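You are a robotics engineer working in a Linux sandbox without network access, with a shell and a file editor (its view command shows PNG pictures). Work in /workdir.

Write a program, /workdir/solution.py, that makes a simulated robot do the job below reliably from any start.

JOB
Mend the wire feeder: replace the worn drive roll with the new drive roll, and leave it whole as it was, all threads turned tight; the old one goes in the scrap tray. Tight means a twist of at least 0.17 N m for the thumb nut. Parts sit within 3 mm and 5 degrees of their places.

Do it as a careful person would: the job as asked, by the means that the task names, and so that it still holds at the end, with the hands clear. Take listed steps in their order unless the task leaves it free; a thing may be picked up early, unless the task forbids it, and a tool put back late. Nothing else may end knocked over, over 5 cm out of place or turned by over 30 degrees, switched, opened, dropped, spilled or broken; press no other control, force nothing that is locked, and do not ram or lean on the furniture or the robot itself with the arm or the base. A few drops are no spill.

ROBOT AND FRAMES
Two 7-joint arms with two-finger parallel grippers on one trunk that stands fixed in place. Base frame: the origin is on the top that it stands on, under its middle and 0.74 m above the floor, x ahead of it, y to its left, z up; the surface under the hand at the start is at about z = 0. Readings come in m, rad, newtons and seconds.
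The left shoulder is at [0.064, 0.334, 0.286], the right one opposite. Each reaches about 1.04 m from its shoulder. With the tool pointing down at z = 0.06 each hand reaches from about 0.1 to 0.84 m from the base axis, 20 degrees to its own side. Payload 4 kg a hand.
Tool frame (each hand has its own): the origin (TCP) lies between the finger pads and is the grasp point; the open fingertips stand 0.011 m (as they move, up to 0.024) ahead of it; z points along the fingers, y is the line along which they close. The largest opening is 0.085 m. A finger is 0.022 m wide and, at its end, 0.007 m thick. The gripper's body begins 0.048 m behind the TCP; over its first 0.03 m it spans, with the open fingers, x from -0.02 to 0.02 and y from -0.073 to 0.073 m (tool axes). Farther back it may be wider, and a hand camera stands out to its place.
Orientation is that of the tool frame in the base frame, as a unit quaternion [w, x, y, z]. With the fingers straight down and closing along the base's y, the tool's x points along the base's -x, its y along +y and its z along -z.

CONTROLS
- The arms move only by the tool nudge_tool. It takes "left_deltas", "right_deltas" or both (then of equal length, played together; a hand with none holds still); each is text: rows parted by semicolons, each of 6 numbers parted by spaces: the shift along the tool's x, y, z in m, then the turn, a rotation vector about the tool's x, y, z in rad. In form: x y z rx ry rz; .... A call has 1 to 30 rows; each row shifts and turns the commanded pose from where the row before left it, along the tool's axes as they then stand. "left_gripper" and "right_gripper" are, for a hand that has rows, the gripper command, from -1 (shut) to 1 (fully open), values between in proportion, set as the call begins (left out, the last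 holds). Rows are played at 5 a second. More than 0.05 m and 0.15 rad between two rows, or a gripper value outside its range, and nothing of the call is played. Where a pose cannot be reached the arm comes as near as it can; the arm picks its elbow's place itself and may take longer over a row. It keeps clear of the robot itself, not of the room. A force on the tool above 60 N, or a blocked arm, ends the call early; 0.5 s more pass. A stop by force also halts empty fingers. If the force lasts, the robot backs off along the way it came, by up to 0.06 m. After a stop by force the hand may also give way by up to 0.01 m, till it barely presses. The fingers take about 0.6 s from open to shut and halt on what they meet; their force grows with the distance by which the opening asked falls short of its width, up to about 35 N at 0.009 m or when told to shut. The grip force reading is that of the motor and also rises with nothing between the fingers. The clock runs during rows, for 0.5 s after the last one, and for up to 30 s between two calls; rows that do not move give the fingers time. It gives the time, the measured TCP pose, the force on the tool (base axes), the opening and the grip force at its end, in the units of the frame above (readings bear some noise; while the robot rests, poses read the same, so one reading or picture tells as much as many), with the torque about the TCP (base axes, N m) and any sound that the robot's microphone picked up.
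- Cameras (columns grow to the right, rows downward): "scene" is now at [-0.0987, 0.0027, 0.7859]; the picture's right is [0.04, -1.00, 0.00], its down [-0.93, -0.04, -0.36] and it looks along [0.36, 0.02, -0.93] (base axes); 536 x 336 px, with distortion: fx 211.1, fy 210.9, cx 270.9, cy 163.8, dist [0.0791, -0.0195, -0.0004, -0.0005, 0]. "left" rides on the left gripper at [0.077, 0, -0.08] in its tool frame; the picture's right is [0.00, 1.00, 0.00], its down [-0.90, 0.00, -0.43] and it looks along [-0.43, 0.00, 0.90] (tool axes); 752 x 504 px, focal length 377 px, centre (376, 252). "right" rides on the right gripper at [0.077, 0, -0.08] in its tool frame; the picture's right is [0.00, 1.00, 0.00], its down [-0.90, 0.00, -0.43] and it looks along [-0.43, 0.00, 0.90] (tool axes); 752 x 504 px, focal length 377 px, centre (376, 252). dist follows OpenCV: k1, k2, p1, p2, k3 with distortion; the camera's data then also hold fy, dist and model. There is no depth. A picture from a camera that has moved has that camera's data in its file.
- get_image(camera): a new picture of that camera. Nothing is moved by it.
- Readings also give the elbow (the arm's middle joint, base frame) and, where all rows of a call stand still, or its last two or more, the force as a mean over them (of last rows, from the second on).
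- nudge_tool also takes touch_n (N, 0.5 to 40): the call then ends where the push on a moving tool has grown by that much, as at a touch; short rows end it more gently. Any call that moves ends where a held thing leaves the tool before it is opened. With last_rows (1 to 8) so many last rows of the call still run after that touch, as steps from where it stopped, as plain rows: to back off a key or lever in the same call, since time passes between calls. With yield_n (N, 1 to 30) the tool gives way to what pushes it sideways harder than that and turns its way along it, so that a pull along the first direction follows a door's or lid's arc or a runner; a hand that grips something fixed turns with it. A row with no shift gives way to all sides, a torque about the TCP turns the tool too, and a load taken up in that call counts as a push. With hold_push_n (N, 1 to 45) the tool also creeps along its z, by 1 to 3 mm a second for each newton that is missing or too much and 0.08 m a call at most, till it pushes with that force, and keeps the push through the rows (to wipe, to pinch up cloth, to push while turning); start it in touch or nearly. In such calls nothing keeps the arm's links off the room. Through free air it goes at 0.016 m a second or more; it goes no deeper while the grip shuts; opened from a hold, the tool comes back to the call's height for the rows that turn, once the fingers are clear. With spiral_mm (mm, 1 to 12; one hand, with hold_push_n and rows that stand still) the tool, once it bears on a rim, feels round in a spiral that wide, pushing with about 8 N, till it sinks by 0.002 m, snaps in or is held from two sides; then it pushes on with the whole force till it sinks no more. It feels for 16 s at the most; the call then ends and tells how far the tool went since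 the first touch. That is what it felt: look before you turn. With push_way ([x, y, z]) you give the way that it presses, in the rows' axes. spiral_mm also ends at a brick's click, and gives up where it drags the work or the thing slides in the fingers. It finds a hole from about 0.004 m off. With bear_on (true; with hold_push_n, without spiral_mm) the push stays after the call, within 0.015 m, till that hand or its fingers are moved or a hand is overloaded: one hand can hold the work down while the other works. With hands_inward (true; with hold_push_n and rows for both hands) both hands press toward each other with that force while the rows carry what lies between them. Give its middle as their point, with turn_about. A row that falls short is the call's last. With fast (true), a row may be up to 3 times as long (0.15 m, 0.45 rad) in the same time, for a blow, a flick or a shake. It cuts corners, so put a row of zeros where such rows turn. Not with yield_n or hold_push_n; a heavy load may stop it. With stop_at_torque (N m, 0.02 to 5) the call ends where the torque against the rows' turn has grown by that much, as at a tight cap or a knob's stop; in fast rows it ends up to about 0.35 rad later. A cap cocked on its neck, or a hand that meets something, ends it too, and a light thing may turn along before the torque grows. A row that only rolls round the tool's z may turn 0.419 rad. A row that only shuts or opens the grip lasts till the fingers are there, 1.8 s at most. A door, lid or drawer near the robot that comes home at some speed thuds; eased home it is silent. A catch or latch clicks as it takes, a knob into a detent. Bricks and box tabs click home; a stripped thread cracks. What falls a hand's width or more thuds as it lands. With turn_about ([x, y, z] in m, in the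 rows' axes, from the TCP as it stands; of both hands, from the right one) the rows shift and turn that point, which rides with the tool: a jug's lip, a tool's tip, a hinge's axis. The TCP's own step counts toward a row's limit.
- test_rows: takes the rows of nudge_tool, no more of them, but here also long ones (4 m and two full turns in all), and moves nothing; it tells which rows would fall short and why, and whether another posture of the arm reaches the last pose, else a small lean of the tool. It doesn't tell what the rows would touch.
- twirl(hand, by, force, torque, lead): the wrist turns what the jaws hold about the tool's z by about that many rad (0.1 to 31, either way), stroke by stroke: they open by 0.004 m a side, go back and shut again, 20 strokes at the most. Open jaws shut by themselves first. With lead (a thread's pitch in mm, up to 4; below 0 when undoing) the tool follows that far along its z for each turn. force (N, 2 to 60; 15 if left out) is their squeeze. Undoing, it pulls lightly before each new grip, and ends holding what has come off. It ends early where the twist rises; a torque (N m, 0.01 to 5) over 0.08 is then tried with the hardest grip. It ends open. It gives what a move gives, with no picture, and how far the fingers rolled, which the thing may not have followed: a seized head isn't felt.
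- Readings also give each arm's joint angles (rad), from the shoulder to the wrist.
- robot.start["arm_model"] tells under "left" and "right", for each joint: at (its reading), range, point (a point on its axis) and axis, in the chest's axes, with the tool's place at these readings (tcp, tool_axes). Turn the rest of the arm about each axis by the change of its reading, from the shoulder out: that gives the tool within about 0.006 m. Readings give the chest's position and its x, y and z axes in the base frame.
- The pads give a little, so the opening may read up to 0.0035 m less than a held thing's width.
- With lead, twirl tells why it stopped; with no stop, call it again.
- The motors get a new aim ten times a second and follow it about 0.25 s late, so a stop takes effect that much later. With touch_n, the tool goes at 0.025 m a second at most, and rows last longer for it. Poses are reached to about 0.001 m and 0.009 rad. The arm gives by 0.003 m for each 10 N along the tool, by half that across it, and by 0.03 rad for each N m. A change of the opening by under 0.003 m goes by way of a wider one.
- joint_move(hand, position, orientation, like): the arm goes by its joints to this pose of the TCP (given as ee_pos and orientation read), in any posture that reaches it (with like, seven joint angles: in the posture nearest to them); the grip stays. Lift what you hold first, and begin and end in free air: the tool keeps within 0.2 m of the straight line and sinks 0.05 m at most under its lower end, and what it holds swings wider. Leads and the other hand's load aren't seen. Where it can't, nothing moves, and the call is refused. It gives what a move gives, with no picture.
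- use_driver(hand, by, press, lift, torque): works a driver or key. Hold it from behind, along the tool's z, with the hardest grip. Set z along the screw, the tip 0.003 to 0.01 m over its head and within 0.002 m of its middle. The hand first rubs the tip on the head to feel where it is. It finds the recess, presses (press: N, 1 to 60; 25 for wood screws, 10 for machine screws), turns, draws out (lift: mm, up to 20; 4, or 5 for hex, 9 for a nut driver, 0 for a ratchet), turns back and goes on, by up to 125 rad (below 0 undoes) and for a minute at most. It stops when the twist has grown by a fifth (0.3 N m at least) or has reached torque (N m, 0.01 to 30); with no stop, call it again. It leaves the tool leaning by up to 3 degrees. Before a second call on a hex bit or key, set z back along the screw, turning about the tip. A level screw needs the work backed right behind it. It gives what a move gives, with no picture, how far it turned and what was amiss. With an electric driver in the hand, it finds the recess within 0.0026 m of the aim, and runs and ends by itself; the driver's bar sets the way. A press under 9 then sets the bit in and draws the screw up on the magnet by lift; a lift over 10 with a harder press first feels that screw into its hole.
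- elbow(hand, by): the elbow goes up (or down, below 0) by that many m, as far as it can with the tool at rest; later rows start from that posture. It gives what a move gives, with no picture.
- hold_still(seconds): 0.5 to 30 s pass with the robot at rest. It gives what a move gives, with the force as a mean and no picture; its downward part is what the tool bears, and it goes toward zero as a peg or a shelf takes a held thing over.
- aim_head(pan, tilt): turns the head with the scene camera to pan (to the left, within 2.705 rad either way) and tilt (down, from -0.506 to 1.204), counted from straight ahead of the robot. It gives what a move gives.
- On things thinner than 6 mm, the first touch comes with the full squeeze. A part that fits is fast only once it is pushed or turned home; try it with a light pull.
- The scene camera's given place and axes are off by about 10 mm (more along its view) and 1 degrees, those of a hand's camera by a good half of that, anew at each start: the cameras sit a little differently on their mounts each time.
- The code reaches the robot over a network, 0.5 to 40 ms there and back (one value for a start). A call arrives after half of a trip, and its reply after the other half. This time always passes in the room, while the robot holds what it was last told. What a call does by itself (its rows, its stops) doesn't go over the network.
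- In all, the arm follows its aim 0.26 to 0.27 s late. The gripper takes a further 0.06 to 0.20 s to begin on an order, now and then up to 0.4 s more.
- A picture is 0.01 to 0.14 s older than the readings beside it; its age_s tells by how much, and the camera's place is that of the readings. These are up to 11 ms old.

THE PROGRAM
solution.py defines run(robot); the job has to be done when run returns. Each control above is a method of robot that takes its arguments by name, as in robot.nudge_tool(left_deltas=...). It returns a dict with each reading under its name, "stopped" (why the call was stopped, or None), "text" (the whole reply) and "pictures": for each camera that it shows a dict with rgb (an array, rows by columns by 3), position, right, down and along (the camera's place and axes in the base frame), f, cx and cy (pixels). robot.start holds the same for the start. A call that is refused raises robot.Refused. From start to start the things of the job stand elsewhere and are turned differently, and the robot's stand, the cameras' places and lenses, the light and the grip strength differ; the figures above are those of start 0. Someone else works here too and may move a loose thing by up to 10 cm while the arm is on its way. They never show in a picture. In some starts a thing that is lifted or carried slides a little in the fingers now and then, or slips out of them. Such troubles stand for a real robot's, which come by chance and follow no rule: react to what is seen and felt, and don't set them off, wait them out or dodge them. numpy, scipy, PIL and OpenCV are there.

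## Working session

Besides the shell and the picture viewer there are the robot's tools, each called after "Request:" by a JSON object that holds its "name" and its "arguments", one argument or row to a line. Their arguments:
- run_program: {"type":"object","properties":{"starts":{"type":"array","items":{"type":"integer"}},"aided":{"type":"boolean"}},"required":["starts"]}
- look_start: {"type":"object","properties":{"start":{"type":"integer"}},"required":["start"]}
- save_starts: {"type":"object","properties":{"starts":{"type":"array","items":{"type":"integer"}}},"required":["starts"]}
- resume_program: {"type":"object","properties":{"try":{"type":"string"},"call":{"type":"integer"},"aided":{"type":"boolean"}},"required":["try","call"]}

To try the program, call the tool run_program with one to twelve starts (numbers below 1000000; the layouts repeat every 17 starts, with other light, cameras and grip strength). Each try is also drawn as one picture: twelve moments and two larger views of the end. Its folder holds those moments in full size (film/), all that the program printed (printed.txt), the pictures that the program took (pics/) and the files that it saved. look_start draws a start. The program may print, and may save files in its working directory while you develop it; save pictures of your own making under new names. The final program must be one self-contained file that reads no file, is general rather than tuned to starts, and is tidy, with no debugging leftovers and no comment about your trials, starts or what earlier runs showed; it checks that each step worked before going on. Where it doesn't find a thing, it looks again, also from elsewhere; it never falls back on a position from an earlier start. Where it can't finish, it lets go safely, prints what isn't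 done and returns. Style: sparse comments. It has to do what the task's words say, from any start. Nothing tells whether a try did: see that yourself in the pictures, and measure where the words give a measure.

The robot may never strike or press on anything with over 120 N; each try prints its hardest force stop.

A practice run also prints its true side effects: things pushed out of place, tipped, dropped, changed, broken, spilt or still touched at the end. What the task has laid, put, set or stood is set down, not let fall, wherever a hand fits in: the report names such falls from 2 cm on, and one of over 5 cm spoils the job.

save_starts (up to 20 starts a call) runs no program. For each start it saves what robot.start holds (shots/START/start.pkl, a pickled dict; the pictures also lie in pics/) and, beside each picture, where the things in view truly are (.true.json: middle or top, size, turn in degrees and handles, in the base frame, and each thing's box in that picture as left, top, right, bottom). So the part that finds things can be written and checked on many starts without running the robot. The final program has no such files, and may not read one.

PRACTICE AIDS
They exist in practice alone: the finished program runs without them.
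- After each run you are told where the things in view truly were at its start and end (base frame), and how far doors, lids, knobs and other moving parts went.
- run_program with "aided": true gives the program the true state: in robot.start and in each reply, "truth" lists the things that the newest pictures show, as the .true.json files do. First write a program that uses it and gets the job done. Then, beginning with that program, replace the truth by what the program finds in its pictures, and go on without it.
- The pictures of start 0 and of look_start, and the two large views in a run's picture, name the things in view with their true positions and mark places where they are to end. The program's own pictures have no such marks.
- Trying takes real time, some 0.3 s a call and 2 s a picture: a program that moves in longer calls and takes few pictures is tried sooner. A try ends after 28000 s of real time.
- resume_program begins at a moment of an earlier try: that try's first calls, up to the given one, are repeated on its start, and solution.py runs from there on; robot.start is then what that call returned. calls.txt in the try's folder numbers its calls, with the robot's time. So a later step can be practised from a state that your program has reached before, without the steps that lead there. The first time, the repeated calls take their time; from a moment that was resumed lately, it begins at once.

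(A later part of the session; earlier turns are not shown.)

```bash
cd /workdir && cat src/a_geometry.py src/b_models.py
```

```text
"""Replace the drive roll of a wire feeder, working from camera pictures and touch."""

from contextlib import suppress
from functools import cache, cached_property, partial
from itertools import pairwise, product, takewhile

import cv2
import numpy as np
from scipy import ndimage
from scipy.optimize import least_squares
from scipy.spatial.transform import Rotation

MM = 0.001
X, Y, Z = np.eye(3)
norm = np.linalg.norm


class Stuck(Exception):
    """A step cannot be done."""


class HemmedIn(Stuck):
    """There is no room for the fingers round a part."""


class Slipped(Stuck):
    """The held part has left the fingers."""


# ---------------------------------------------------------------- geometry

def turn(vector):
    if np.ndim(vector) == 1:
        return cv2.Rodrigues(np.array(vector, float))[0]
    return Rotation.from_rotvec(vector).as_matrix()


def turn_vector(matrix):
    return Rotation.from_matrix(matrix).as_rotvec()


def frame(position=(0, 0, 0), axes=None):
    pose = np.eye(4)
    pose[:3, 3] = position
    if axes is not None:
        pose[:3, :3] = axes
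    return pose


def flat(x, y, yaw, z=0.0):
    return frame((x, y, z), turn(Z * yaw))


def apply(pose, points):
    return np.asarray(points) @ pose[:3, :3].T + pose[:3, 3]


def inverse(pose):
    return frame(-pose[:3, :3].T @ pose[:3, 3], pose[:3, :3].T)


def raised(pose, by):
    return frame(Z * by) @ pose


def backed(pose, by):
    return pose @ frame(-Z * by)


def apart(pose, other):
    return norm(pose[:3, 3] - other[:3, 3])


def unit(vector):
    return vector / np.maximum(norm(vector, axis=-1, keepdims=True), 1e-12)


def wrap(angle):
    return (angle + np.pi) % (2 * np.pi) - np.pi


def yaw_of(pose):
    return np.arctan2(pose[1, 0], pose[0, 0])


def tilt_of(pose):
    return np.arccos(np.clip(pose[2, 2], -1, 1))


def swing(start, end):
    """Shortest turn vector from one direction to another."""
    axis = np.cross(start, end)
    return unit(axis) * np.arctan2(norm(axis), start @ end)


def grid(*axes):
    return np.stack(np.meshgrid(*axes, indexing="ij"), -1).reshape(-1, len(axes))


def both_ways(values):
    return np.unique([values, np.negative(values)])


def circle(radius, z, count=48, x=0.0):
    angle = np.arange(count) * 2 * np.pi / count
    out = np.c_[np.cos(angle), np.sin(angle), np.zeros(count)]
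    return out * radius + (x, 0, z), np.cross(Z, out)


class Solid:
    """A box, or a cylinder about its own z, given by its pose and half sizes."""

    def __init__(self, pose, half, is_round=False, colour=None):
        self.pose, self.half = pose, np.asarray(half, float)
        self.is_round, self.colour = is_round, colour

    def moved(self, pose, grown=0.0):
        return Solid(pose @ self.pose, self.half + grown, self.is_round, self.colour)

    @cached_property
    def bounds(self):
        return self.pose[:3, 3] + np.outer((-1, 1), np.abs(self.pose[:3, :3]) @ self.half)

    def local(self, points):
        return (points - self.pose[:3, 3]) @ self.pose[:3, :3]

    def distance(self, points):
        p = self.local(points)
        gap = np.abs(p) - self.half
        if self.is_round:
            gap = np.c_[np.hypot(p[:, 0], p[:, 1]) - self.half[0], gap[:, 2]]
        return norm(np.maximum(gap, 0), axis=1) + np.minimum(gap.max(1), 0)

    def hit(self, eye, rays):
        """Distance along each ray to the surface; infinite where it misses."""
        o, d = self.local(eye), rays @ self.pose[:3, :3] + 1e-12
        near, far = -np.inf, np.inf
        for i in (2,) if self.is_round else (0, 1, 2):
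            middle, span = -o[..., i] / d[..., i], self.half[i] / np.abs(d[..., i])
            near, far = np.maximum(near, middle - span), np.minimum(far, middle + span)
        if self.is_round:
            a = d[..., 0] ** 2 + d[..., 1] ** 2
            b = o[..., 0] * d[..., 0] + o[..., 1] * d[..., 1]
            root = b * b - a * (o[..., 0] ** 2 + o[..., 1] ** 2 - self.half[0] ** 2)
            span = np.sqrt(np.maximum(root, 0))
            near, far = np.maximum(near, (-b - span) / a), np.minimum(far, (span - b) / a)
        return np.where((near < far) & (near > 0), near, np.inf)

    def surface(self, step):
        p = grid(*(np.linspace(-1, 1, int(np.ceil(2 * h / step)) + 1) for h in self.half))
        p = p[np.abs(p).max(1) > 0.999]
        if self.is_round:
            p[:, :2] = unit(p[:, :2]) * np.abs(p[:, :2]).max(1, keepdims=True)
        return apply(self.pose, p * self.half)

    def edges(self, step=3 * MM, bevel=0.6 * MM):
        """Points on the edges and the edges' directions there."""
        if self.is_round:
            lines = [circle(self.half[0], side * (self.half[2] - bevel)) for side in (-1, 1)]
        else:
            lines = []
            for i, h in enumerate(self.half):
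                along = np.linspace(-h, h, int(2 * h / step) + 2)[1:-1]
                points = grid(*(along if j == i else (-k, k) for j, k in enumerate(self.half)))
                lines.append((points, np.tile(np.eye(3)[i], (len(points), 1))))
        points, ways = map(np.vstack, zip(*lines))
        return apply(self.pose, points), ways @ self.pose[:3, :3].T


def box(xs, ys, zs, colour=None):
    ends = np.array([xs, ys, zs]) * MM
    return Solid(frame(ends.mean(1)), np.ptp(ends, axis=1) / 2, colour=colour)


def rod(start, end, radius, colour=None):
    start, end = np.array(start) * MM, np.array(end) * MM
    pose = frame((start + end) / 2, turn(swing(Z, unit(end - start))))
    return Solid(pose, (radius * MM, radius * MM, norm(end - start) / 2), True, colour)


def post(x, y, zs, radius, colour=None):
    return rod((x, y, zs[0]), (x, y, zs[1]), radius, colour)


def placed(solids, pose, grown=0.0):
    return [solid.moved(pose, grown) for solid in solids]


def depth(solids, eye, rays):
    nearest = np.full(rays.shape[:-1], np.inf)
    for solid in solids:
        nearest = np.minimum(nearest, solid.hit(eye, rays))
    return nearest


def clearance(points, solids, enough=0.08):
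    """Least distance of the points from the solids, counted up to `enough`."""
    columns, least = points.T.copy(), enough
    low, high = np.array([solid.bounds for solid in solids]).swapaxes(0, 1)
    gaps = np.maximum(low - columns.max(1), columns.min(1) - high).max(1)
    for i in np.flatnonzero(gaps < enough):
        margin = max(least, 0)
        near = ((columns > low[i, :, None] - margin) & (columns < high[i, :, None] + margin)).all(0)
        if near.any():
            least = min(least, solids[i].distance(points[near]).min())
    return least


def anneal(score, spread, rounds=12, count=120):
    """Maximise a batched score of an offset vector by sampling ever more narrowly."""
    rng = np.random.default_rng(0)
    spread = np.asarray(spread, float)
    best, shape = np.zeros(len(spread)), np.eye(len(spread))
    for _ in range(rounds):
        trials = np.vstack([best, rng.multivariate_normal(best, shape, count)])
        scores = score(trials * spread)
        order = np.argsort(-scores)
        elite = trials[order[:count // 6]] - best
        best, shape = trials[order[0]], 0.3 * shape + 0.7 * elite.T @ elite / len(elite)
    return best * spread, scores[order[0]]


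# ---------------------------------------------------------------- shapes (mm)

# The feeder's frame: origin on the bench under the shaft, x along the bridge, y toward the idler.
BASE_PLATE = box((-100, 100), (-65, 65), (0, 4))
TOP_PLATE = box((-78, 78), (-40, 68), (27, 33))
IDLER = post(0, 42, (42, 54), 15)
KNOB = rod((43, 68, 41), (43, 92, 41), 8, "orange")
MOTOR = rod((-186, -22, 25), (-96, -22, 25), 21)
PINS = [post(0, 0, (42, 76.5), 5), post(-55, 0, (66.5, 86), 3), post(55, 0, (66.5, 86), 3)]
FEEDER = [
    BASE_PLATE, TOP_PLATE, IDLER, KNOB, MOTOR, *PINS,
    box((-76, 48), (-46, 20), (4, 27)),
    box((-96, -76), (-46, 0), (2, 50)),
    box((-43, 48), (35.5, 48.5), (33, 42)),
    rod((43, 48, 41), (43, 68, 41), 2.5),
    post(0, 0, (33, 42), 10), post(0, 42, (54, 59), 5), post(-37, 42, (42, 47), 6),
    *(post(x, y, (4, 9), 6) for x, y in product((-88, 88), (-53, 53))),
    *(post(55 * s, 0, (33, 66.5), 8) for s in (-1, 1)),
    *(box((60 * s, 76 * s), (14, 29), (33, 56)) for s in (-1, 1)),
    *(rod((26 * s, 21, 48), (88 * s, 21, 48), 3.2, "brass") for s in (-1, 1)),
]
TRAY_FLOOR = 4 * MM
TRAY = [
    box((-70, 70), (-55, 55), (0, 4), "orange"),
    *(box((66 * s, 70 * s), (-55, 55), (0, 30), "orange") for s in (-1, 1)),
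    *(box((-70, 70), (51 * s, 55 * s), (0, 30), "orange") for s in (-1, 1)),
]
# The leaflet's frame lies in the middle of its lower front edge; the sheet leans back along y.
SHEET = frame(axes=turn(X * 1.10))
LEAFLET = [box((-210, 210), (0, 297), (-4, 0)).moved(SHEET),
           box((-210, 210), (70, 135), (0, 135)), box((-210, 210), (130, 195), (0, 260))]
WALL = [box((-1500, 1500), (0, 500), (-100, 1500))]
TABLE = box((-2000, 2000), (-2000, 2000), (-500, 0))
MAST = [post(0, 0, (0, 70), 50), box((-110, 78), (-26, 26), (0, 107)),
        rod((5, 0, 100), (-150, 0, 750), 25)]


class Shape:
    """A loose part. Its frame lies in the middle of the band where it is gripped, z up."""

    def __init__(self, solids, holes, ring=None):
        self.solids, self.colour = solids, solids[0].colour
        self.is_round = solids[0].is_round
        self.holes = np.array(holes) * MM
        self.ring = ring and np.array(ring) * MM
        self.width, self.band = 2 * solids[0].half[1], solids[0].half[2]
        self.points = np.vstack([solid.surface(4 * MM) for solid in solids])
        self.foot = -self.points[:, 2].min()
        self.radius = norm(self.points, axis=1).max()
        self.reversible = len(solids) == 1
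        marks = list(self.holes) + [(0, r * MM) for r in ring or ()]
        lines = [solid.edges() for solid in solids]
        lines += [circle(r, z, 24 if r < 8 * MM else 48, x)
                  for x, r in marks for z in (self.band, -self.foot)]
        self.edges = tuple(map(np.vstack, zip(*lines)))

    def coloured(self, points):
        """Whether the surface has the part's telling colour at these points."""
        if self.ring is None:
            return np.ones(points.shape[:-1], bool)
        radius = np.hypot(points[..., 0], points[..., 1])
        on_ring = (radius > self.ring[0]) & (radius < self.ring[1])
        return on_ring if self.colour == "blue" else ~on_ring


NUT = Shape([post(0, 0, (-5.6, 5.6), 12.35, "brass"), post(0, 0, (-11.1, -5.6), 7.2, "brass")],
            [(0, 4)])
BRIDGE = Shape([box((-70, 70), (-13, 13), (-5, 5), "red")], [(-55, 3.8), (0, 5.5), (55, 3.8)])
COLLAR = Shape([post(0, 0, (-6, 6), 10.8, "brass")], [(0, 6)])
NEW_ROLL = Shape([post(0, 0, (-6, 6), 20, "blue")], [(0, 5.8)], ring=(12.5, 17))
WORN_ROLL = Shape([post(0, 0, (-6, 6), 20, "rust")], [(0, 5.5)], ring=(12.5, 17))


def finger_length(opening):
    """How far the fingertips stand ahead of the TCP."""
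    return np.interp(opening / MM, (0, 25, 40, 50, 60, 72, 85),
                     (23.9, 23.8, 22.5, 21.0, 18.9, 15.6, 11.0)) * MM


def finger_solids(opening):
    half, tip = opening / 2 / MM, finger_length(opening) / MM
    sizes = ((11, 0, 7, 0, 38), (9, 0, 13.5, 6, 45), (20, 1, 17, 39, 62), (14, 1, 26, 43, 62),
             (14, 1, 38, 47, 62), (20, 0, 46, 58, 95))
    return [box((-x, x), (s * (half + inner), s * (half + outer)), (tip - back, tip - front))
            for x, inner, outer, front, back in sizes for s in (-1, 1)]


WRIST = 0.309
HAND_BODY = np.vstack([solid.surface(20 * MM) for solid in (
    box((-38, 38), (-64, 64), (-142, -75)),
    box((35, 98), (-25, 25), (-110, -72)),
    post(0, 0, (-350, -142), 48))])
```

```bash
cd /workdir && cat src/d_arm.py src/e_bench.py
```

```text
# ---------------------------------------------------------------- arm

FULL_OPENING = 0.085
SHORTEST, LONGEST = 0.26, 0.714
POSTURE_SCALE = np.array([0.6, 1, 1, 0.35, 0.35, 0.15])


def pointing_down(yaw):
    return turn(Z * yaw) @ np.diag([1.0, -1.0, -1.0])


def turn_between(start, end):
    return turn_vector(start[:3, :3].T @ end[:3, :3])


def partway(start, end, share):
    position = (start + (end - start) * share)[:3, 3]
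    return frame(position, start[:3, :3] @ turn(turn_between(start, end) * share))


def between(start, end, step):
    """Evenly spaced poses on the straight way from one pose to another, without the first."""
    count = np.ceil(max(1, apart(start, end) / step, norm(turn_between(start, end)) / 0.12))
    return [partway(start, end, share) for share in np.arange(1, count + 1) / count]


def hand_points(opening):
    steps = np.repeat((3, 4, 14, 14, 10, 16), 2) * MM
    return np.vstack([HAND_BODY, *map(Solid.surface, finger_solids(opening), steps)])


def stations(*corners):
    """Closely spaced postures along a chain of postures, without the first."""
    return [posture for a, b in pairwise(corners)
            for posture in np.linspace(a, b, 2 + int(norm((b - a) * POSTURE_SCALE) / 0.018))[1:]]


def explore(start, end, is_open, ceiling):
    """Corners of an open way between two postures, by random trees grown from both; or None."""
    def grow(tree, goal):
        path = min(tree, key=lambda path: norm((path[-1] - goal) * POSTURE_SCALE))
        ahead = stations(path[-1], goal)
        free = len(list(takewhile(is_open, ahead)))
        tree.append(path + ahead[:free if free == len(ahead) else free * 2 // 3][-1:])
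        return free == len(ahead)

    rng, trees = np.random.default_rng(0), [[[start]], [[end]]]
    for one, other in (trees, trees[::-1]) * 100:
        middle = one[rng.integers(len(one))][-1] * (1, 1, 1, 0.5, 0.5, 1)
        goal = rng.normal(middle, (0.3, 0.15, 0.12, 0.1, 0.1, 0.7))
        goal[2] = np.clip(goal[2], 0.12, ceiling)
        grow(one, goal)
        if grow(other, one[-1][-1]):
            corners, path = [start], trees[0][-1][1:] + trees[1][-1][::-1]
            while path:
                far = next((i for i in range(len(path) - 1, 0, -1)
                            if all(map(is_open, stations(corners[-1], path[i])))), 0)
                corners, path = corners + [path[far]], path[far + 1:]
            return corners
    return None


class Arm:
    """One arm: its readings, its reach and its moves. `aim` tracks the commanded tool pose."""

    def __init__(self, robot, side):
        self.robot, self.side, self.reply = robot, side, robot.start
        model = robot.start["arm_model"][side]
        joints = np.add(model["point"], robot.start["chest position"])
        self.shoulder = np.r_[joints[0, :2], joints[1, 2]]
        self.upper, self.fore = norm(joints[3] - joints[1]), norm(joints[5] - joints[3])
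        self.swing_sense = np.sign(model["axis"][0][2])
        self.roll_sense = np.sign(np.dot(model["axis"][6], self.pose[:3, 2]))
        self.aim, self.idle_force, self.shortfalls = self.pose, 0.0, 0
        self.camera = inverse(self.pose) @ camera_pose(robot.start["pictures"][side])
        self.mount = np.eye(4)

    def reading(self, name):
        return np.array(self.reply[f"{self.side}_{name}"])

    @property
    def pose(self):
        axes = Rotation.from_quat(np.roll(self.reading("orientation"), -1)).as_matrix()
        return frame(self.reading("ee_pos"), axes)

    @property
    def opening(self):
        return float(self.reading("gripper_width"))

    @property
    def upward_force(self):
        return self.reply.get(f"{self.side}_mean force", self.reading("wrist_force"))[2]

    @property
    def pull(self):
        """How much harder the tool is held down than after its last move through free air."""
        return self.idle_force - self.upward_force

    def spans(self, width):
        return -4.5 * MM < self.opening - width < 2.5 * MM

    def solids(self):
        joints = np.array([self.shoulder * (1, 1, 0), self.shoulder, self.reading("elbow"),
                           backed(self.pose, WRIST)[:3, 3], self.pose[:3, 3]]) / MM
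        return [rod(start, end, 52) for start, end in pairwise(joints)]

    def posture(self, pose):
        """A pose as the wrist's bearing and radius, and the tool's height, lean and twist."""
        lean = swing(-Z, pose[:3, 2])
        x, y, _ = pose[:3, 3] - WRIST * pose[:3, 2] - self.shoulder
        bearing = np.arctan2(y, x)
        twist = wrap(yaw_of(turn(-lean) @ pose[:3, :3]) - bearing)
        return np.array([bearing, np.hypot(x, y), pose[2, 3], *lean[:2], twist])

    def pose_in(self, posture):
        bearing, radius, height, *lean, twist = posture
        axes = turn((*lean, 0)) @ pointing_down(bearing + twist)
        x, y, _ = self.shoulder + radius * turn(Z * bearing)[:, 0] + WRIST * axes[:, 2]
        return frame((x, y, height), axes)

    def leaning(self, point, angle):
        """The turn that tips a hanging tool's fingers away from the shoulder."""
        return turn(unit(np.cross(point - self.shoulder, Z)) * angle)

    def bones(self, pose):
        """Elbow and wrist for a tool pose, with the elbow as high as it goes."""
        wrist = pose[:3, 3] - WRIST * pose[:3, 2]
        span, way = norm(wrist - self.shoulder), unit(wrist - self.shoulder)
        along = (self.upper ** 2 - self.fore ** 2 + span ** 2) / (2 * span)
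        out = np.sqrt(max(self.upper ** 2 - along ** 2, 0))
        return self.shoulder + way * along + unit(Z - way[2] * way) * out, wrist

    def strain(self, pose):
        """How near the pose brings the arm to its limits; infinite beyond them."""
        bearing, radius, _, *lean, twist = self.posture(pose)
        elbow, wrist = self.bones(pose)
        bend = np.arccos(np.clip(unit(wrist - elbow) @ pose[:3, 2], -1, 1))
        stretch = np.interp(norm(wrist - self.shoulder), (SHORTEST, LONGEST), (-1, 1))
        shares = np.abs([stretch, twist / 3.1, bend / 1.95, bearing / 2.5, norm(lean) / 1.02,
                         0.15 / max(radius, MM)])
        return shares ** 4 @ (1, 2.5, 1, 1, 1, 1) if shares.max() < 1 else np.inf

    def effort(self, pose):
        change = np.abs(self.posture(pose) - self.posture(self.aim))
        return self.strain(pose) + change @ (0.2, 0.5, 0.5, 0.3, 0.3, 0.12)

    def room(self, pose, points, solids):
        """Least distance of the arm, and of the given points of its hand, from the solids."""
        elbow, wrist = self.bones(pose)
        links = np.vstack([np.linspace(self.shoulder, elbow, 9)[3:], np.linspace(elbow, wrist, 9)])
        return min(clearance(apply(pose, points), solids, 0.03), clearance(links, solids, 0.09) - 0.06)

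    def can_follow(self, poses):
        poses = poses[::-(len(poses) // 30 + 1)][::-1]
        try:
            return "every row is in reach" in self.robot.test_rows(**self.rows(poses))["text"]
        except self.robot.Refused:
            return False

    def sweep(self, start, end):
        """Poses from one posture to another, one for each row, with a pause at the end."""
        coarse = [self.pose_in(posture) for posture in np.linspace(start, end, 9)]
        pace = max(max(apart(a, b) / 0.04, norm(turn_between(a, b)) / 0.14)
                   for a, b in pairwise(coarse))
        postures = np.linspace(start, end, int(np.ceil(8 * pace)) + 1)[1:]
        return [self.pose_in(posture) for posture in (*postures, end)] if pace > 1e-3 else []

    def route(self, target, points, solids, ceiling):
        """A clear way to the target: straight, else up and over, else round about; or None."""
        ends = [(pose, self.room(pose, points, solids)) for pose in (self.aim, target)]
        if ends[1][1] <= 0:
            return None
        start, end = self.posture(self.aim), self.posture(target)
        twist = -self.roll_sense * self.reading("joint angles")[6]
        start[5] = twist + wrap(start[5] - twist)

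        def is_clear(posture):
            pose = self.pose_in(posture)
            needed = min(room + 0.25 * max(apart(pose, at) - 0.03, 0) for at, room in ends)
            return self.room(pose, points, solids) > min(needed, 0.022) - 2 * MM

        def is_open(posture):
            return (abs(posture[5]) < np.pi and np.isfinite(self.strain(self.pose_in(posture)))
                    and is_clear(posture))

        def above(posture, level):
            farthest = np.sqrt(LONGEST ** 2 - (level + WRIST - self.shoulder[2]) ** 2)
            return np.r_[posture[0], min(posture[1], farthest), level, posture[3:]]

        levels = max(start[2], end[2]) + np.array([0, 20, 40, 70, 100, 140, 190, 250, 320]) * MM
        levels = levels[levels <= max(ceiling, levels[0])]
        ways = [[start, end], *([start, above(start, level), above(end, level), end]
                                for level in levels)]
        corners = next((way for way in ways if all(map(is_clear, stations(*way)))), None)
        corners = corners or explore(start, end, is_open, ceiling)
        if corners is None:
            return None
        return [pose for a, b in pairwise(corners) for pose in self.sweep(a, b)] + [target]

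    def rows(self, poses):
        steps = [inverse(a) @ b for a, b in pairwise([self.aim] + poses)]
        rows = [" ".join(f"{x:.6f}" for x in (*step[:3, 3], *turn_vector(step[:3, :3])))
                for step in steps]
        return {f"{self.side}_deltas": "; ".join(rows)}

    def play(self, poses, opening=None, **options):
        """Run through the poses; False if the move ended early."""
        if opening is not None:
            options[f"{self.side}_gripper"] = float(min(2 * opening / FULL_OPENING - 1, 1))
            poses = [self.aim] + poses
        for first in range(0, len(poses), 30):
            batch = poses[first:first + 30]
            self.reply = self.robot.nudge_tool(**self.rows(batch), **options)
            self.aim = batch[-1]
            stopped = self.reply["stopped"] or ""
            if stopped or any("out of reach" in key for key in self.reply):
                self.aim = self.pose
                if "left the tool" in stopped:
                    raise Slipped("a part slipped out of the fingers")
                return False
        return True

    def grip(self, opening):
        self.play([self.aim], opening)

    def go(self, poses, tolerance=np.inf, opening=None):
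        """Move through free air, making up for a miss above the tolerance; False if held up."""
        target = poses[-1]
        for _ in range(3):
            finished = self.play(poses + [target] * 2, opening)
            miss, self.idle_force = apart(self.pose, target), self.upward_force
            if not finished and miss > 5 * MM:
                self.shortfalls += 1
                if self.shortfalls > 4:
                    raise Stuck("the arm keeps falling short of its aim")
                return False
            # About half of a small miss is joint friction, which the next move does not inherit.
            self.aim = partway(self.aim, self.pose, 0.5 if miss < 3 * MM else 0.8)
            if miss < tolerance:
                break
            poses, opening = between(self.aim, target, 0.02), None
        return True

    def line(self, target, tolerance=np.inf):
        self.go(between(self.aim, target, 0.016), tolerance)

    def feel(self, target, force, step=2 * MM):
        """Creep straight toward the target; True if the hand met something on the way."""
        return not self.play(between(self.aim, target, step), touch_n=force)

    def raise_elbow(self):
        for _ in range(3):
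            droop = self.bones(self.pose)[0] - self.reading("elbow")
            if norm(droop) < 0.09:
                return
            try:
                self.reply = self.robot.elbow(hand=self.side, by=float(max(droop[2], 0.02)))
            except self.robot.Refused:
                return
            self.aim = self.pose

    def unwind(self):
        """Take the plain elbow-up posture for the present tool pose."""
        bearing, *_, twist = self.posture(self.pose)
        like = np.array([self.swing_sense * bearing, 0.1, 0, 1.5, 0, 1.5, -self.roll_sense * twist])
        with suppress(self.robot.Refused):
            self.reply = self.robot.joint_move(
                hand=self.side, position=self.reading("ee_pos").tolist(),
                orientation=self.reading("orientation").tolist(), like=like.tolist())
            self.aim = self.pose

    def look(self):
        picture = self.robot.get_image(camera=self.side)["pictures"][self.side]
        return View(picture, self.mount, placed(finger_solids(self.opening), self.pose))


# ---------------------------------------------------------------- the bench

class Part:
    """A loose part: its seat in the feeder's frame, and where it was last seen or left."""

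    def __init__(self, name, shape, x, z):
        self.name, self.shape, self.seat = name, shape, frame((x * MM, 0, z * MM))
        self.pose, self.lost = None, True

    def put(self, pose):
        if self.shape.reversible and pose[2, 2] < 0:
            pose = pose @ frame(axes=turn(X * np.pi))
        if self.shape.is_round:
            pose = frame(pose[:3, 3], turn(swing(Z, unit(pose[:3, 2] + 1e-9 * X))))
        self.pose, self.lost = pose, False


class Bench:
    """What is known of the things on the bench, and where bare mat has been seen."""

    def __init__(self, arms):
        self.arms = arms
        self.feeder = self.tray = self.leaflet = self.wall = None
        self.nuts = [Part("first thumb nut", NUT, 55, 87.6), Part("second thumb nut", NUT, -55, 87.6)]
        self.bridge = Part("bridge", BRIDGE, 0, 71.5)
        self.collar = Part("collar", COLLAR, 0, 60)
        self.worn_roll = Part("worn roll", WORN_ROLL, 0, 48)
        self.new_roll = Part("new roll", NEW_ROLL, 0, 48)
        self.parts = [*self.nuts, self.bridge, self.collar, self.worn_roll, self.new_roll]
        self.cells = grid(np.arange(-10, 90), np.arange(-90, 90), [0]).reshape(100, 180, 3) / 100
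        self.bare = np.zeros(self.cells.shape[:2], bool)

    def note(self, view):
        ahead = apply(inverse(view.pose), self.cells)[..., 2] > 0.05
        self.bare |= ahead & (view.shows("mat", self.cells, 0) > 0.9)

    def seat(self, part):
        return self.feeder @ part.seat

    def solids(self, without=None, margin=0.0):
        """All things but the working arm's links; those placed only roughly grow by the margin."""
        working, idle = self.arms
        solids = [TABLE, *MAST, working.solids()[0], *idle.solids(), *placed(FEEDER, self.feeder),
                  *placed(WALL, self.wall, margin)]
        if self.tray is not None:
            solids += placed(TRAY, self.tray)
        if self.leaflet is not None:
            solids += placed(LEAFLET, self.leaflet, margin)
        for part in self.parts:
            if part is not without and not part.lost:
                solids += placed(part.shape.solids, part.pose)
        return solids

    def free_spots(self, part):
        """Points of the mat with room for the part, the room at each, and that higher up."""
        solids = self.solids(part, 20 * MM)[1:]
        spots = self.cells[ndimage.distance_transform_edt(self.bare) / 100 > min(part.shape.radius + 0.01, 0.05)]
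        low, high = (np.min([solid.distance(spots + Z * z) for solid in solids for z in zs], axis=0)
                     for zs in ([0.01], [0.14, 0.3, 0.45]))
        roomy = low > min(part.shape.radius + 0.025, 0.06)
        return spots[roomy], low[roomy], high[roomy]

    def pin_under(self, pose):
        """The pin that a part in this pose sits on, if any."""
        for pin in placed(PINS, self.feeder):
            if norm((pin.pose - pose)[:2, 3]) < 3.5 * MM and tilt_of(pose) < 0.2:
                return pin
        return None

    def is_seated(self, part):
        return (not part.lost and apart(part.pose, self.seat(part)) < 2.5 * MM
                and tilt_of(part.pose) < 0.05)

    def in_tray(self, part):
        return (np.abs(apply(inverse(self.tray), part.pose[:3, 3])) < (0.055, 0.04, 0.016)).all()

    def clues(self, part, view):
        """Places where the picture shows the part's colour and no known thing accounts for it."""
        solids, shape = self.solids(part), part.shape
        explained = placed([solid for solid in solids if solid.colour == shape.colour],
                           np.eye(4), 2 * MM) + view.fingers
        if self.leaflet is not None:
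            explained += placed(LEAFLET[:1], self.leaflet)
        points = []
        for blob in view.blobs(shape.colour, explained):
            ray = view.rays(blob.mean(0))
            reach = np.percentile(depth(solids, view.eye, view.rays(blob[::3])).clip(0, 9), 25)
            point = view.eye + ray * (reach - 10 * MM)
            area = len(blob) / view.scale(point) ** 2
            if 40 * MM ** 2 < area < 8 * shape.radius ** 2 and point[2] < 0.12 and norm(point) < 1.0:
                points.append(point)
        return points
```

```bash
cd /workdir && cat src/f_eyes.py src/g_hands.py
```

```text
# ---------------------------------------------------------------- moving about and looking

SURE, LIKELY, FAINT = 0.72, 0.55, 0.42
NEAR = 0.17
LOW, HIGH = 0.18, 0.45


def cheapest(options):
    """What follows the cost in each option of finite cost, the cheapest first."""
    return [option[1:] for option in sorted(options, key=lambda option: option[0])
            if np.isfinite(option[0])]


def nearest(points, point, limit):
    return min((p for p in points if norm(p - point) < limit), key=lambda p: norm(p - point),
               default=None)


def level_spread(shape, shift):
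    return shift, shift, 0, 0, 0, 0 if shape.is_round else 12 * shift


def attitudes(shape):
    """Ways in which a part may lie, grouped by how far it is tipped."""
    yaws = np.arange(0, 2 * np.pi, np.pi / 6) if shape.is_round else np.arange(0, np.pi, np.pi / 24)
    tips = (0, 0.7, np.pi / 2) + (np.pi,) * (not shape.reversible)
    return [[turn(Z * yaw) @ turn(X * tip) for yaw in yaws] for tip in tips]


class Finder:
    """Moves the working hand about the bench and finds things with the cameras."""

    def __init__(self, robot):
        self.robot = robot
        self.bench = Bench([Arm(robot, "left"), Arm(robot, "right")])
        self.scene_mount = np.eye(4)
        self.hints = []
        self.held = self.hold = None

    @property
    def arm(self):
        return self.bench.arms[0]

    def obstacles(self, without=None):
        return self.bench.solids(without or self.held, 12 * MM)

    def hand(self, opening=0.0):
        """Points on the hand and on what it holds, in the tool's frame."""
        points = hand_points(max(opening, self.arm.opening))
        return np.vstack([points, apply(self.hold, self.held.shape.points)]) if self.held else points

    def travel(self, target, onward=(), opening=None):
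        """Go to the target if a clear way leads there and the arm can reach the onward poses."""
        arm, points, solids = self.arm, self.hand(opening or 0.0), self.obstacles()
        arm.raise_elbow()
        for ceiling in (LOW, HIGH) if self.held else (HIGH,):
            route = arm.route(target, points, solids, ceiling)
            if route and arm.can_follow(route + list(onward)):
                return arm.go(route, opening=opening)
        return False

    def unwind(self):
        """If the upper arm is wound round, change its posture high above the bench."""
        arm = self.arm
        if abs(arm.reading("joint angles")[2]) > 1.15:
            if self.travel(arm.pose_in((arm.posture(arm.aim)[0], 0.34, 0.4, 0, 0, 0))):
                arm.unwind()

    def look(self):
        view = self.arm.look()
        self.bench.note(view)
        return view

    def look_at(self, point, distance, unlike=(), part=None):
        """A picture of a point, from another side than the given views; None if out of reach."""
        arm, solids, options = self.arm, self.obstacles(part), []
        used = [unit(view.eye - point) for view in unlike]
        for yaw, lean, side in product(np.arange(12) * np.pi / 6, (0, -0.3, 0.3, 0.6), (0, -0.4, 0.4)):
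            axes = arm.leaning(point, lean) @ pointing_down(yaw)
            sight = unit(np.array([side, -0.2 if self.held else -0.05, 1]))
            pose = frame(point - axes @ apply(arm.camera, sight * distance), axes)
            way = unit(apply(pose, arm.camera[:3, 3]) - point)
            cost = arm.effort(pose) + 3 * abs(lean) + abs(side)
            if np.isfinite(cost):
                cost += 4 * (depth(solids, point + way * 15 * MM, way[None])[0] < distance)
                cost += sum(6 * max(0.7 - norm(way - other), 0) for other in used)
            options.append((cost, pose))
        opening = None if self.held else FULL_OPENING
        points = self.hand(opening or 0.0)
        for pose, in cheapest(options):
            if arm.room(pose, points, solids) > 15 * MM and self.travel(pose, opening=opening):
                return self.look()
        return None

    def scene_views(self):
        """Pictures from the head: first as it stands, then turned to either side."""
        pan, tilt = self.robot.start["head pan, tilt"]
        for change in (0, 0.6, -0.6):
            self.robot.aim_head(pan=float(pan + change), tilt=float(min(tilt, 1.2)))
            yield View(self.robot.get_image(camera="scene")["pictures"]["scene"], self.scene_mount)

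    def specks(self, view):
        return list(spot_specks(view, placed(self.bench.solids()[1:], np.eye(4), 8 * MM)))

    def confirm(self, part, view, least=SURE):
        """Check in a picture that the part lies where it is thought to, and refine that place."""
        pose, merit = fit_part(part.shape, [view], part.pose, level_spread(part.shape, 4 * MM),
                               self.bench.solids(part))
        part.lost = merit < least
        if not part.lost:
            part.put(pose)
        return not part.lost

    def fit_lying(self, part, views, point, group, spread, count=2):
        """Fits of the part from the most promising of a group of attitudes."""
        others = self.bench.solids(part)
        starts = np.array([frame(point, axes) for axes in group])
        order = np.argsort(-overlap(part.shape, views, point, others)(starts))
        return [fit_part(part.shape, views, start, spread, others) for start in starts[order[:count]]]

    def examine(self, part, point):
        """Look closely at a clue; True if it is the part, whose pose is then known."""
        shape, views, sightings = part.shape, [], []
        for _ in range(4):
            view = self.look_at(point, NEAR + shape.radius, views, part)
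            if view is None:
                return False
            views.append(view)
            clue = nearest(self.bench.clues(part, view), point, 0.06)
            if clue is None:
                if len(views) - len(sightings) > 1:
                    return False
                continue
            sightings.append((view, unit(clue - view.eye)))
            if len(sightings) == 1:
                point = clue
                on_mat = view.on_level(view.project(clue), shape.foot)
                fits = self.fit_lying(part, [view], on_mat, attitudes(shape)[0],
                                      level_spread(shape, 5 * MM))
                least = 0.8 if clue[2] < 15 * MM else np.inf
            else:
                across = [np.eye(3) - np.outer(ray, ray) for _, ray in sightings]
                point = np.linalg.lstsq(sum(across), sum(
                    plane @ seen.eye for plane, (seen, _) in zip(across, sightings)), rcond=None)[0]
                spread = np.r_[[0.003 + 0.08 * shape.radius] * 3, [0.25] * 3]
                fits = [fit for group in attitudes(shape)
                        for fit in self.fit_lying(part, views, point, group, spread)]
                least = SURE if len(sightings) == 2 else LIKELY
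            pose, merit = max(fits, key=lambda fit: fit[1])
            if merit > least:
                self.settle(part, pose)
                return True
        return False

    def settle(self, part, pose):
        """Take a fitted pose, made level and laid on its support where it nearly is."""
        part.put(pose)
        if tilt_of(part.pose) < (0.1 if part.shape.is_round else 0.05):
            x, y, z = pose[:3, 3]
            levels = np.r_[part.shape.foot + np.array([0, TRAY_FLOOR]), part.seat[2, 3]]
            level = nearest(levels, z, 2.5 * MM)
            part.put(flat(x, y, yaw_of(part.pose), z if level is None else level))

    def lookouts(self, part):
        """Pictures in which to seek a part: round its last place, at hints, then all over."""
        if part.pose is not None:
            point, views = part.pose[:3, 3], []
            for distance in (0.26, 0.26, 0.3, 0.42):
                view = self.look_at(point, distance, views, part)
                views += [view] if view else []
                yield view
        while self.hints:
            yield self.look_at(self.hints.pop(0), 0.3)
        for scene in self.scene_views():
            for point in self.specks(scene)[:3]:
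                yield self.look_at(point, 0.3)
        for point in self.bench.cells[10::20, ::25][self.bench.bare[10::20, ::25]]:
            yield self.look_at(point, 0.4)

    def find(self, part):
        part.lost, dismissed = True, []
        for view in filter(None, self.lookouts(part)):
            clues = self.bench.clues(part, view)
            for clue in clues[:3]:
                if sum(norm(clue - other) < 0.02 for other in dismissed) < 2:
                    if self.examine(part, clue):
                        return
                    dismissed.append(clue)
        raise Stuck(f"the {part.name} was not found")

    def find_tray(self):
        def guesses():
            if self.bench.tray is not None:
                yield self.bench.tray
            for scene in self.scene_views():
                yield spot_tray(scene)[0]

        for guess in guesses():
            views = []
            while guess is not None and len(views) < 3:
                views.append(self.look_at(guess[:3, 3], 0.3, views))
                if views[-1] is None:
                    break
                pose, merit = spot_tray(views[-1])
                if merit > 0.85 and apart(pose, guess) < 0.04:
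                    self.bench.tray = pose
                    return
                guess = pose if merit > 0.6 else guess
        raise Stuck("the scrap tray was not found")


# ---------------------------------------------------------------- picking and placing

APPROACH = 0.022
HOVER = 0.05


def deepest_bite(shape):
    """How far the fingertips may reach past the part's middle and still clear its support."""
    return min(shape.foot - 1.4 * MM, 8.5 * MM)


def holds(part):
    """Ways to hold a part, as (cost, its pose in the tool's frame, its width between the pads)."""
    shape, deepest = part.shape, deepest_bite(part.shape)
    if shape.is_round:
        yaws, pitches, asides = range(0, 360, 10), [0, 15, 25, 35, 45, 55, 70, 90, 110, 125], [0, 5]
    else:
        yaws, pitches, asides = [0, 180], [0, 15, 30, 45], [0, 25, 45]
    sides = [(turn(Z * yaw), shape.width) for yaw in np.radians(yaws)]
    sides += [(turn(Z * yaw) @ turn(X * roll), shape.band + shape.foot)
              for yaw in (0, np.pi) for roll in (np.pi / 2, -np.pi / 2)]
    for (side, width), pitch in product(sides, np.radians(both_ways(pitches))):
        axes = side @ pointing_down(0) @ turn(Y * pitch)
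        if (part.pose[:3, :3] @ axes)[2, 2] > -0.53:
            continue
        askew, offset = np.arccos(np.clip(-axes[2, 2], -1, 1)), (shape.foot - shape.band) / 2
        for bite, aside in product({deepest, min(deepest, 4.5 * MM), 1 * MM}, both_ways(asides)):
            cost = 6 * askew + 5 * (askew > 0.1 or aside != 0) + 6 * (width != shape.width)
            cost += 600 * (deepest - bite) + 3 * abs(aside) / asides[1]
            place = aside * MM, offset * axes[2, 1], finger_length(width) - bite
            yield cost, frame(place, axes.T), width


class Handler(Finder):
    """Picks parts up and sets them down. `hold` is the held part's pose in the tool's frame."""

    def grasp_cost(self, part, grasp, failed):
        """Against a grasp speak strain, a grazing view of the part and likeness to a failed one."""
        sight = unit((grasp @ self.arm.camera - part.pose)[:3, 3])
        alike = sum(norm(grasp[:3, :3] - other[:3, :3]) < 0.6 for other in failed)
        return 0.5 * self.arm.effort(grasp) + 12 * max(0.6 - sight[2], 0) + 3 * alike

    def hover_over(self, part, failed):
        """Choose a grasp and go to just before it; returns hold, width and opening, or None."""
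        arm, solids, hand, options = self.arm, self.obstacles(part), cache(hand_points), []
        for cost, hold, width in sorted(holds(part), key=lambda option: option[0]):
            grasp = part.pose @ inverse(hold)
            cost += self.grasp_cost(part, grasp, failed)
            if np.isinf(cost) or arm.room(grasp, hand(width), solids) < 0.6 * MM:
                continue
            for gap in (14 * MM, 7 * MM):
                room, *before = (arm.room(backed(grasp, back), hand(width + gap), solids)
                                 for back in (0, 6 * MM, APPROACH, HOVER))
                if room > 0.6 * MM and min(before) > MM:
                    cramped = 700 * max(6 * MM - min(before), 0) + 400 * (14 * MM - gap)
                    options.append((cost + cramped, hold, width, width + gap))
            if len(options) > 120:
                break
        for hold, width, opening in cheapest(options)[:40]:
            grasp = part.pose @ inverse(hold)
            if self.travel(backed(grasp, HOVER), [grasp], opening):
                return hold, width, opening
        return None

    def drag_out(self, part):
        """Draw a hemmed-in part toward more room, with the shut fingertips pressed on its top."""
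        arm, solids, hand = self.arm, self.obstacles(part), hand_points(0.0)
        body, things = apply(part.pose, part.shape.points), self.bench.solids(part)[1:]
        top, shifts = (*part.pose[:2, 3], body[:, 2].max()), []
        for shift in np.vstack([circle(length, 0, 24)[0] for length in (0.03, 0.07, 0.12)]):
            if all(clearance(body + step + Z * MM, things) > -2 * MM
                   for step in np.linspace(shift / 10, shift, 10)):
                room = clearance(top + shift + np.outer((0.02, 0.06), Z), solids[1:])
                shifts.append((0.02 * norm(shift) - room, shift))
        presses = [backed(frame(top, pointing_down(yaw) @ turn(X * lean)), finger_length(0.0))
                   for yaw in np.arange(12) * np.pi / 6 for lean in both_ways([0, 0.25, 0.5])]
        presses = cheapest([(arm.effort(pose) + 20 * pose[2, 2], pose) for pose in presses])
        for (shift,), (pose,) in product(cheapest(shifts)[:20], presses):
            way = [frame(shift * t + Z * 3 * MM) @ pose for t in np.linspace(0, 1, 8)]
            if (all(arm.room(stop, hand, solids) > 2 * MM for stop in way)
                    and self.travel(backed(pose, 2 * HOVER), way[::7], 0.0)):
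                arm.line(backed(pose, APPROACH), 1.6 * MM)
                arm.feel(backed(pose, -3 * MM), 3)
                arm.play(between(arm.aim, frame(shift) @ arm.aim, 4 * MM), hold_push_n=5)
                arm.aim, part.pose, part.lost = arm.pose, frame(shift) @ part.pose, True
                arm.line(backed(arm.aim, 2 * HOVER))
                return
        raise HemmedIn(f"the hand cannot get at the {part.name}")

    def stayed(self, part, least, slack):
        """Whether a new picture shows the part where it was thought to lie."""
        expected = part.pose
        return self.confirm(part, self.look(), least) and apart(expected, part.pose) < slack

    def grasp(self, part):
        """Close the fingers on a part, wherever it lies by now."""
        arm, failed = self.arm, []
        for _ in range(10):
            least = FAINT if part.lost else SURE
            if part.lost:
                self.find(part)
            chosen = self.hover_over(part, failed)
            if chosen is None:
                self.drag_out(part)
                continue
            hold, width, opening = chosen
            failed.append(arm.aim)
            if not self.stayed(part, least, 6 * MM):
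                continue
            pin = self.bench.pin_under(part.pose)
            if pin:
                part.pose[:2, 3] = (part.pose[:2, 3] + pin.pose[:2, 3]) / 2
            grasp = part.pose @ inverse(hold)
            arm.line(backed(grasp, APPROACH), 1.6 * MM)
            arrived = not arm.feel(grasp, 4, 4 * MM) or apart(arm.pose, grasp) < 2 * MM
            if arrived and (pin or self.stayed(part, 0.85 * least, 4 * MM)):
                arm.grip(0)
                if arm.spans(width):
                    self.held, self.hold = part, inverse(arm.pose) @ part.pose
                    self.hold[1, 3] = 0
                    return
                arm.grip(opening)
            arm.line(backed(grasp, HOVER))
            part.lost = True
        raise Stuck(f"the {part.name} could not be gripped")

    def lift(self):
        """Raise the held part off its pin or its support; False if something holds it back."""
        arm, part = self.arm, self.held
        top = 0.1 if self.bench.pin_under(part.pose) else part.pose[2, 3] + 0.02
        target = raised(arm.aim, top + part.shape.foot - (arm.aim @ self.hold)[2, 3])
        for force in (5, 7, 7):
            if not arm.feel(target, force, 3 * MM):
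                self.check_grip()
                return True
            if part.shape is NUT:
                break
        return False

    def check_grip(self):
        if self.arm.opening < 5 * MM:
            raise Slipped(f"the {self.held.name} slipped out of the fingers")

    def check_hold(self):
        """See how the part sits in the fingers now; True if it is held deep and square."""
        self.check_grip()
        part, tool, view = self.held, self.arm.pose, self.look()
        others = self.bench.solids(part)
        for spread, least in (((0.3, 0.3, 4, 0, 100, 0), SURE), ((4, 0.3, 6, 0, 350, 0), FAINT)):
            pose, merit = fit_part(part.shape, [view], tool @ self.hold, np.array(spread) * MM,
                                   others, tool[:3, :3])
            if merit > least:
                self.hold = inverse(tool) @ pose
                break
        bite = finger_length(part.shape.width) - self.hold[2, 3]
        return (merit > LIKELY and tilt_of(self.hold) > np.pi - 0.09 and abs(self.hold[0, 3]) < 3 * MM
                and bite > deepest_bite(part.shape) - 4 * MM)

    def forget_held(self):
        """After a slip: the part is somewhere under the hand."""
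        if self.held:
            point = (self.arm.pose @ self.hold)[:3, 3]
            fall = depth(self.bench.solids(self.held), point, -Z[None])[0]
            self.held.pose, self.held.lost = frame(point - Z * np.clip(fall - 0.01, 0, point[2])), True
            self.held = None

    def release(self, clear=HOVER):
        """Open the fingers and draw them back from the part."""
        arm, part = self.arm, self.held
        part.put(arm.pose @ self.hold)
        self.held = None
        arm.grip(arm.opening + 12 * MM)
        arm.line(backed(arm.aim, clear))

    def layings(self, spots):
        """Tool poses that lay the held part on one of the spots, as upright as can be, best first."""
        arm, shape, options = self.arm, self.held.shape, []
        fingers, body = hand_points(arm.opening), apply(self.hold, shape.points)
        for yaw, outward in product(np.arange(16) * np.pi / 8, (0, 0.15, 0.3, 0.45, 0.6, 0.8, -0.3)):
            axis = pointing_down(yaw) @ self.hold[:3, 2]
            righting = swing(-axis if shape.reversible and axis[2] < 0 else axis, Z)
            amounts = {min(norm(righting), most) for most in (0.6, 0.75, 0.96)}
            for amount, (cost, spot) in product(amounts, spots):
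                axes = arm.leaning(spot, outward) @ turn(unit(righting) * amount) @ pointing_down(yaw)
                low_part, low_finger = (body @ axes[2]).min(), (fingers @ axes[2]).min()
                x, y, _ = spot - axes @ self.hold[:3, 3]
                pose = frame((x, y, spot[2] - min(low_part, low_finger)), axes)
                tilt, drop = tilt_of(pose @ self.hold), max(low_part - low_finger, 0)
                tilt = min(tilt, np.pi - tilt) if shape.reversible else tilt
                if drop < 9 * MM:
                    options.append((cost + 0.5 * arm.effort(pose) + 8 * tilt + 300 * drop, pose))
        return cheapest(options)

    def set_down(self, spots, still_there=None):
        """Lay the held part on one of the (cost, point) spots, unless a last look says not to."""
        arm, solids, taken = self.arm, self.obstacles(), []
        points = np.vstack([self.hand(), hand_points(arm.opening + 14 * MM)])
        for pose, in self.layings(spots):
            if len(taken) > 3:
                break
            if any(apart(pose, other) < 0.02 for other in taken):
                continue
            hover = raised(pose, HOVER if still_there else APPROACH)
            if arm.room(raised(pose, 10 * MM), points, solids) > 9 * MM and self.travel(hover, [pose]):
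                self.check_grip()
                if still_there and not still_there():
                    return False
                touched = arm.feel(raised(pose, -8 * MM), 3, 3 * MM)
                if touched and arm.pose[2, 3] < pose[2, 3] + 10 * MM:
                    self.release()
                    return True
                arm.line(hover)
                taken.append(pose)
        raise Stuck(f"there is no place to lay the {self.held.name}")

    def park(self):
        """Lay the held part on free mat, near by and well within reach."""
        part, arm = self.held, self.arm
        spots, low, high = self.bench.free_spots(part)
        costs = (4 * norm(spots - arm.aim[:3, 3] * (1, 1, 0), axis=1)
                 + 40 * (part.shape.radius + 0.05 - low).clip(0) + 40 * (0.14 - high).clip(0)
                 + 8 * (0.22 - high).clip(0) + 10 * (0.15 - spots[:, 0]).clip(0)
                 + ((norm((spots - arm.shoulder)[:, :2], axis=1) - 0.46) / 0.17) ** 8)
        chosen = []
        for i in np.argsort(costs):
            if len(chosen) < 10 and all(norm(spots[i] - spot) > 0.045 for _, spot in chosen):
                chosen.append((costs[i], spots[i]))
        self.set_down(chosen)
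        self.check_lying(part, 0.0)

    def check_lying(self, part, floor):
        """See where and how a part has come to lie."""
        upright = tilt_of(part.pose) < 0.9
        part.put(flat(*part.pose[:2, 3], yaw_of(part.pose), floor + part.shape.foot))
        if not (upright and self.confirm(part, self.look(), FAINT if floor else LIKELY)):
            self.find(part)
```

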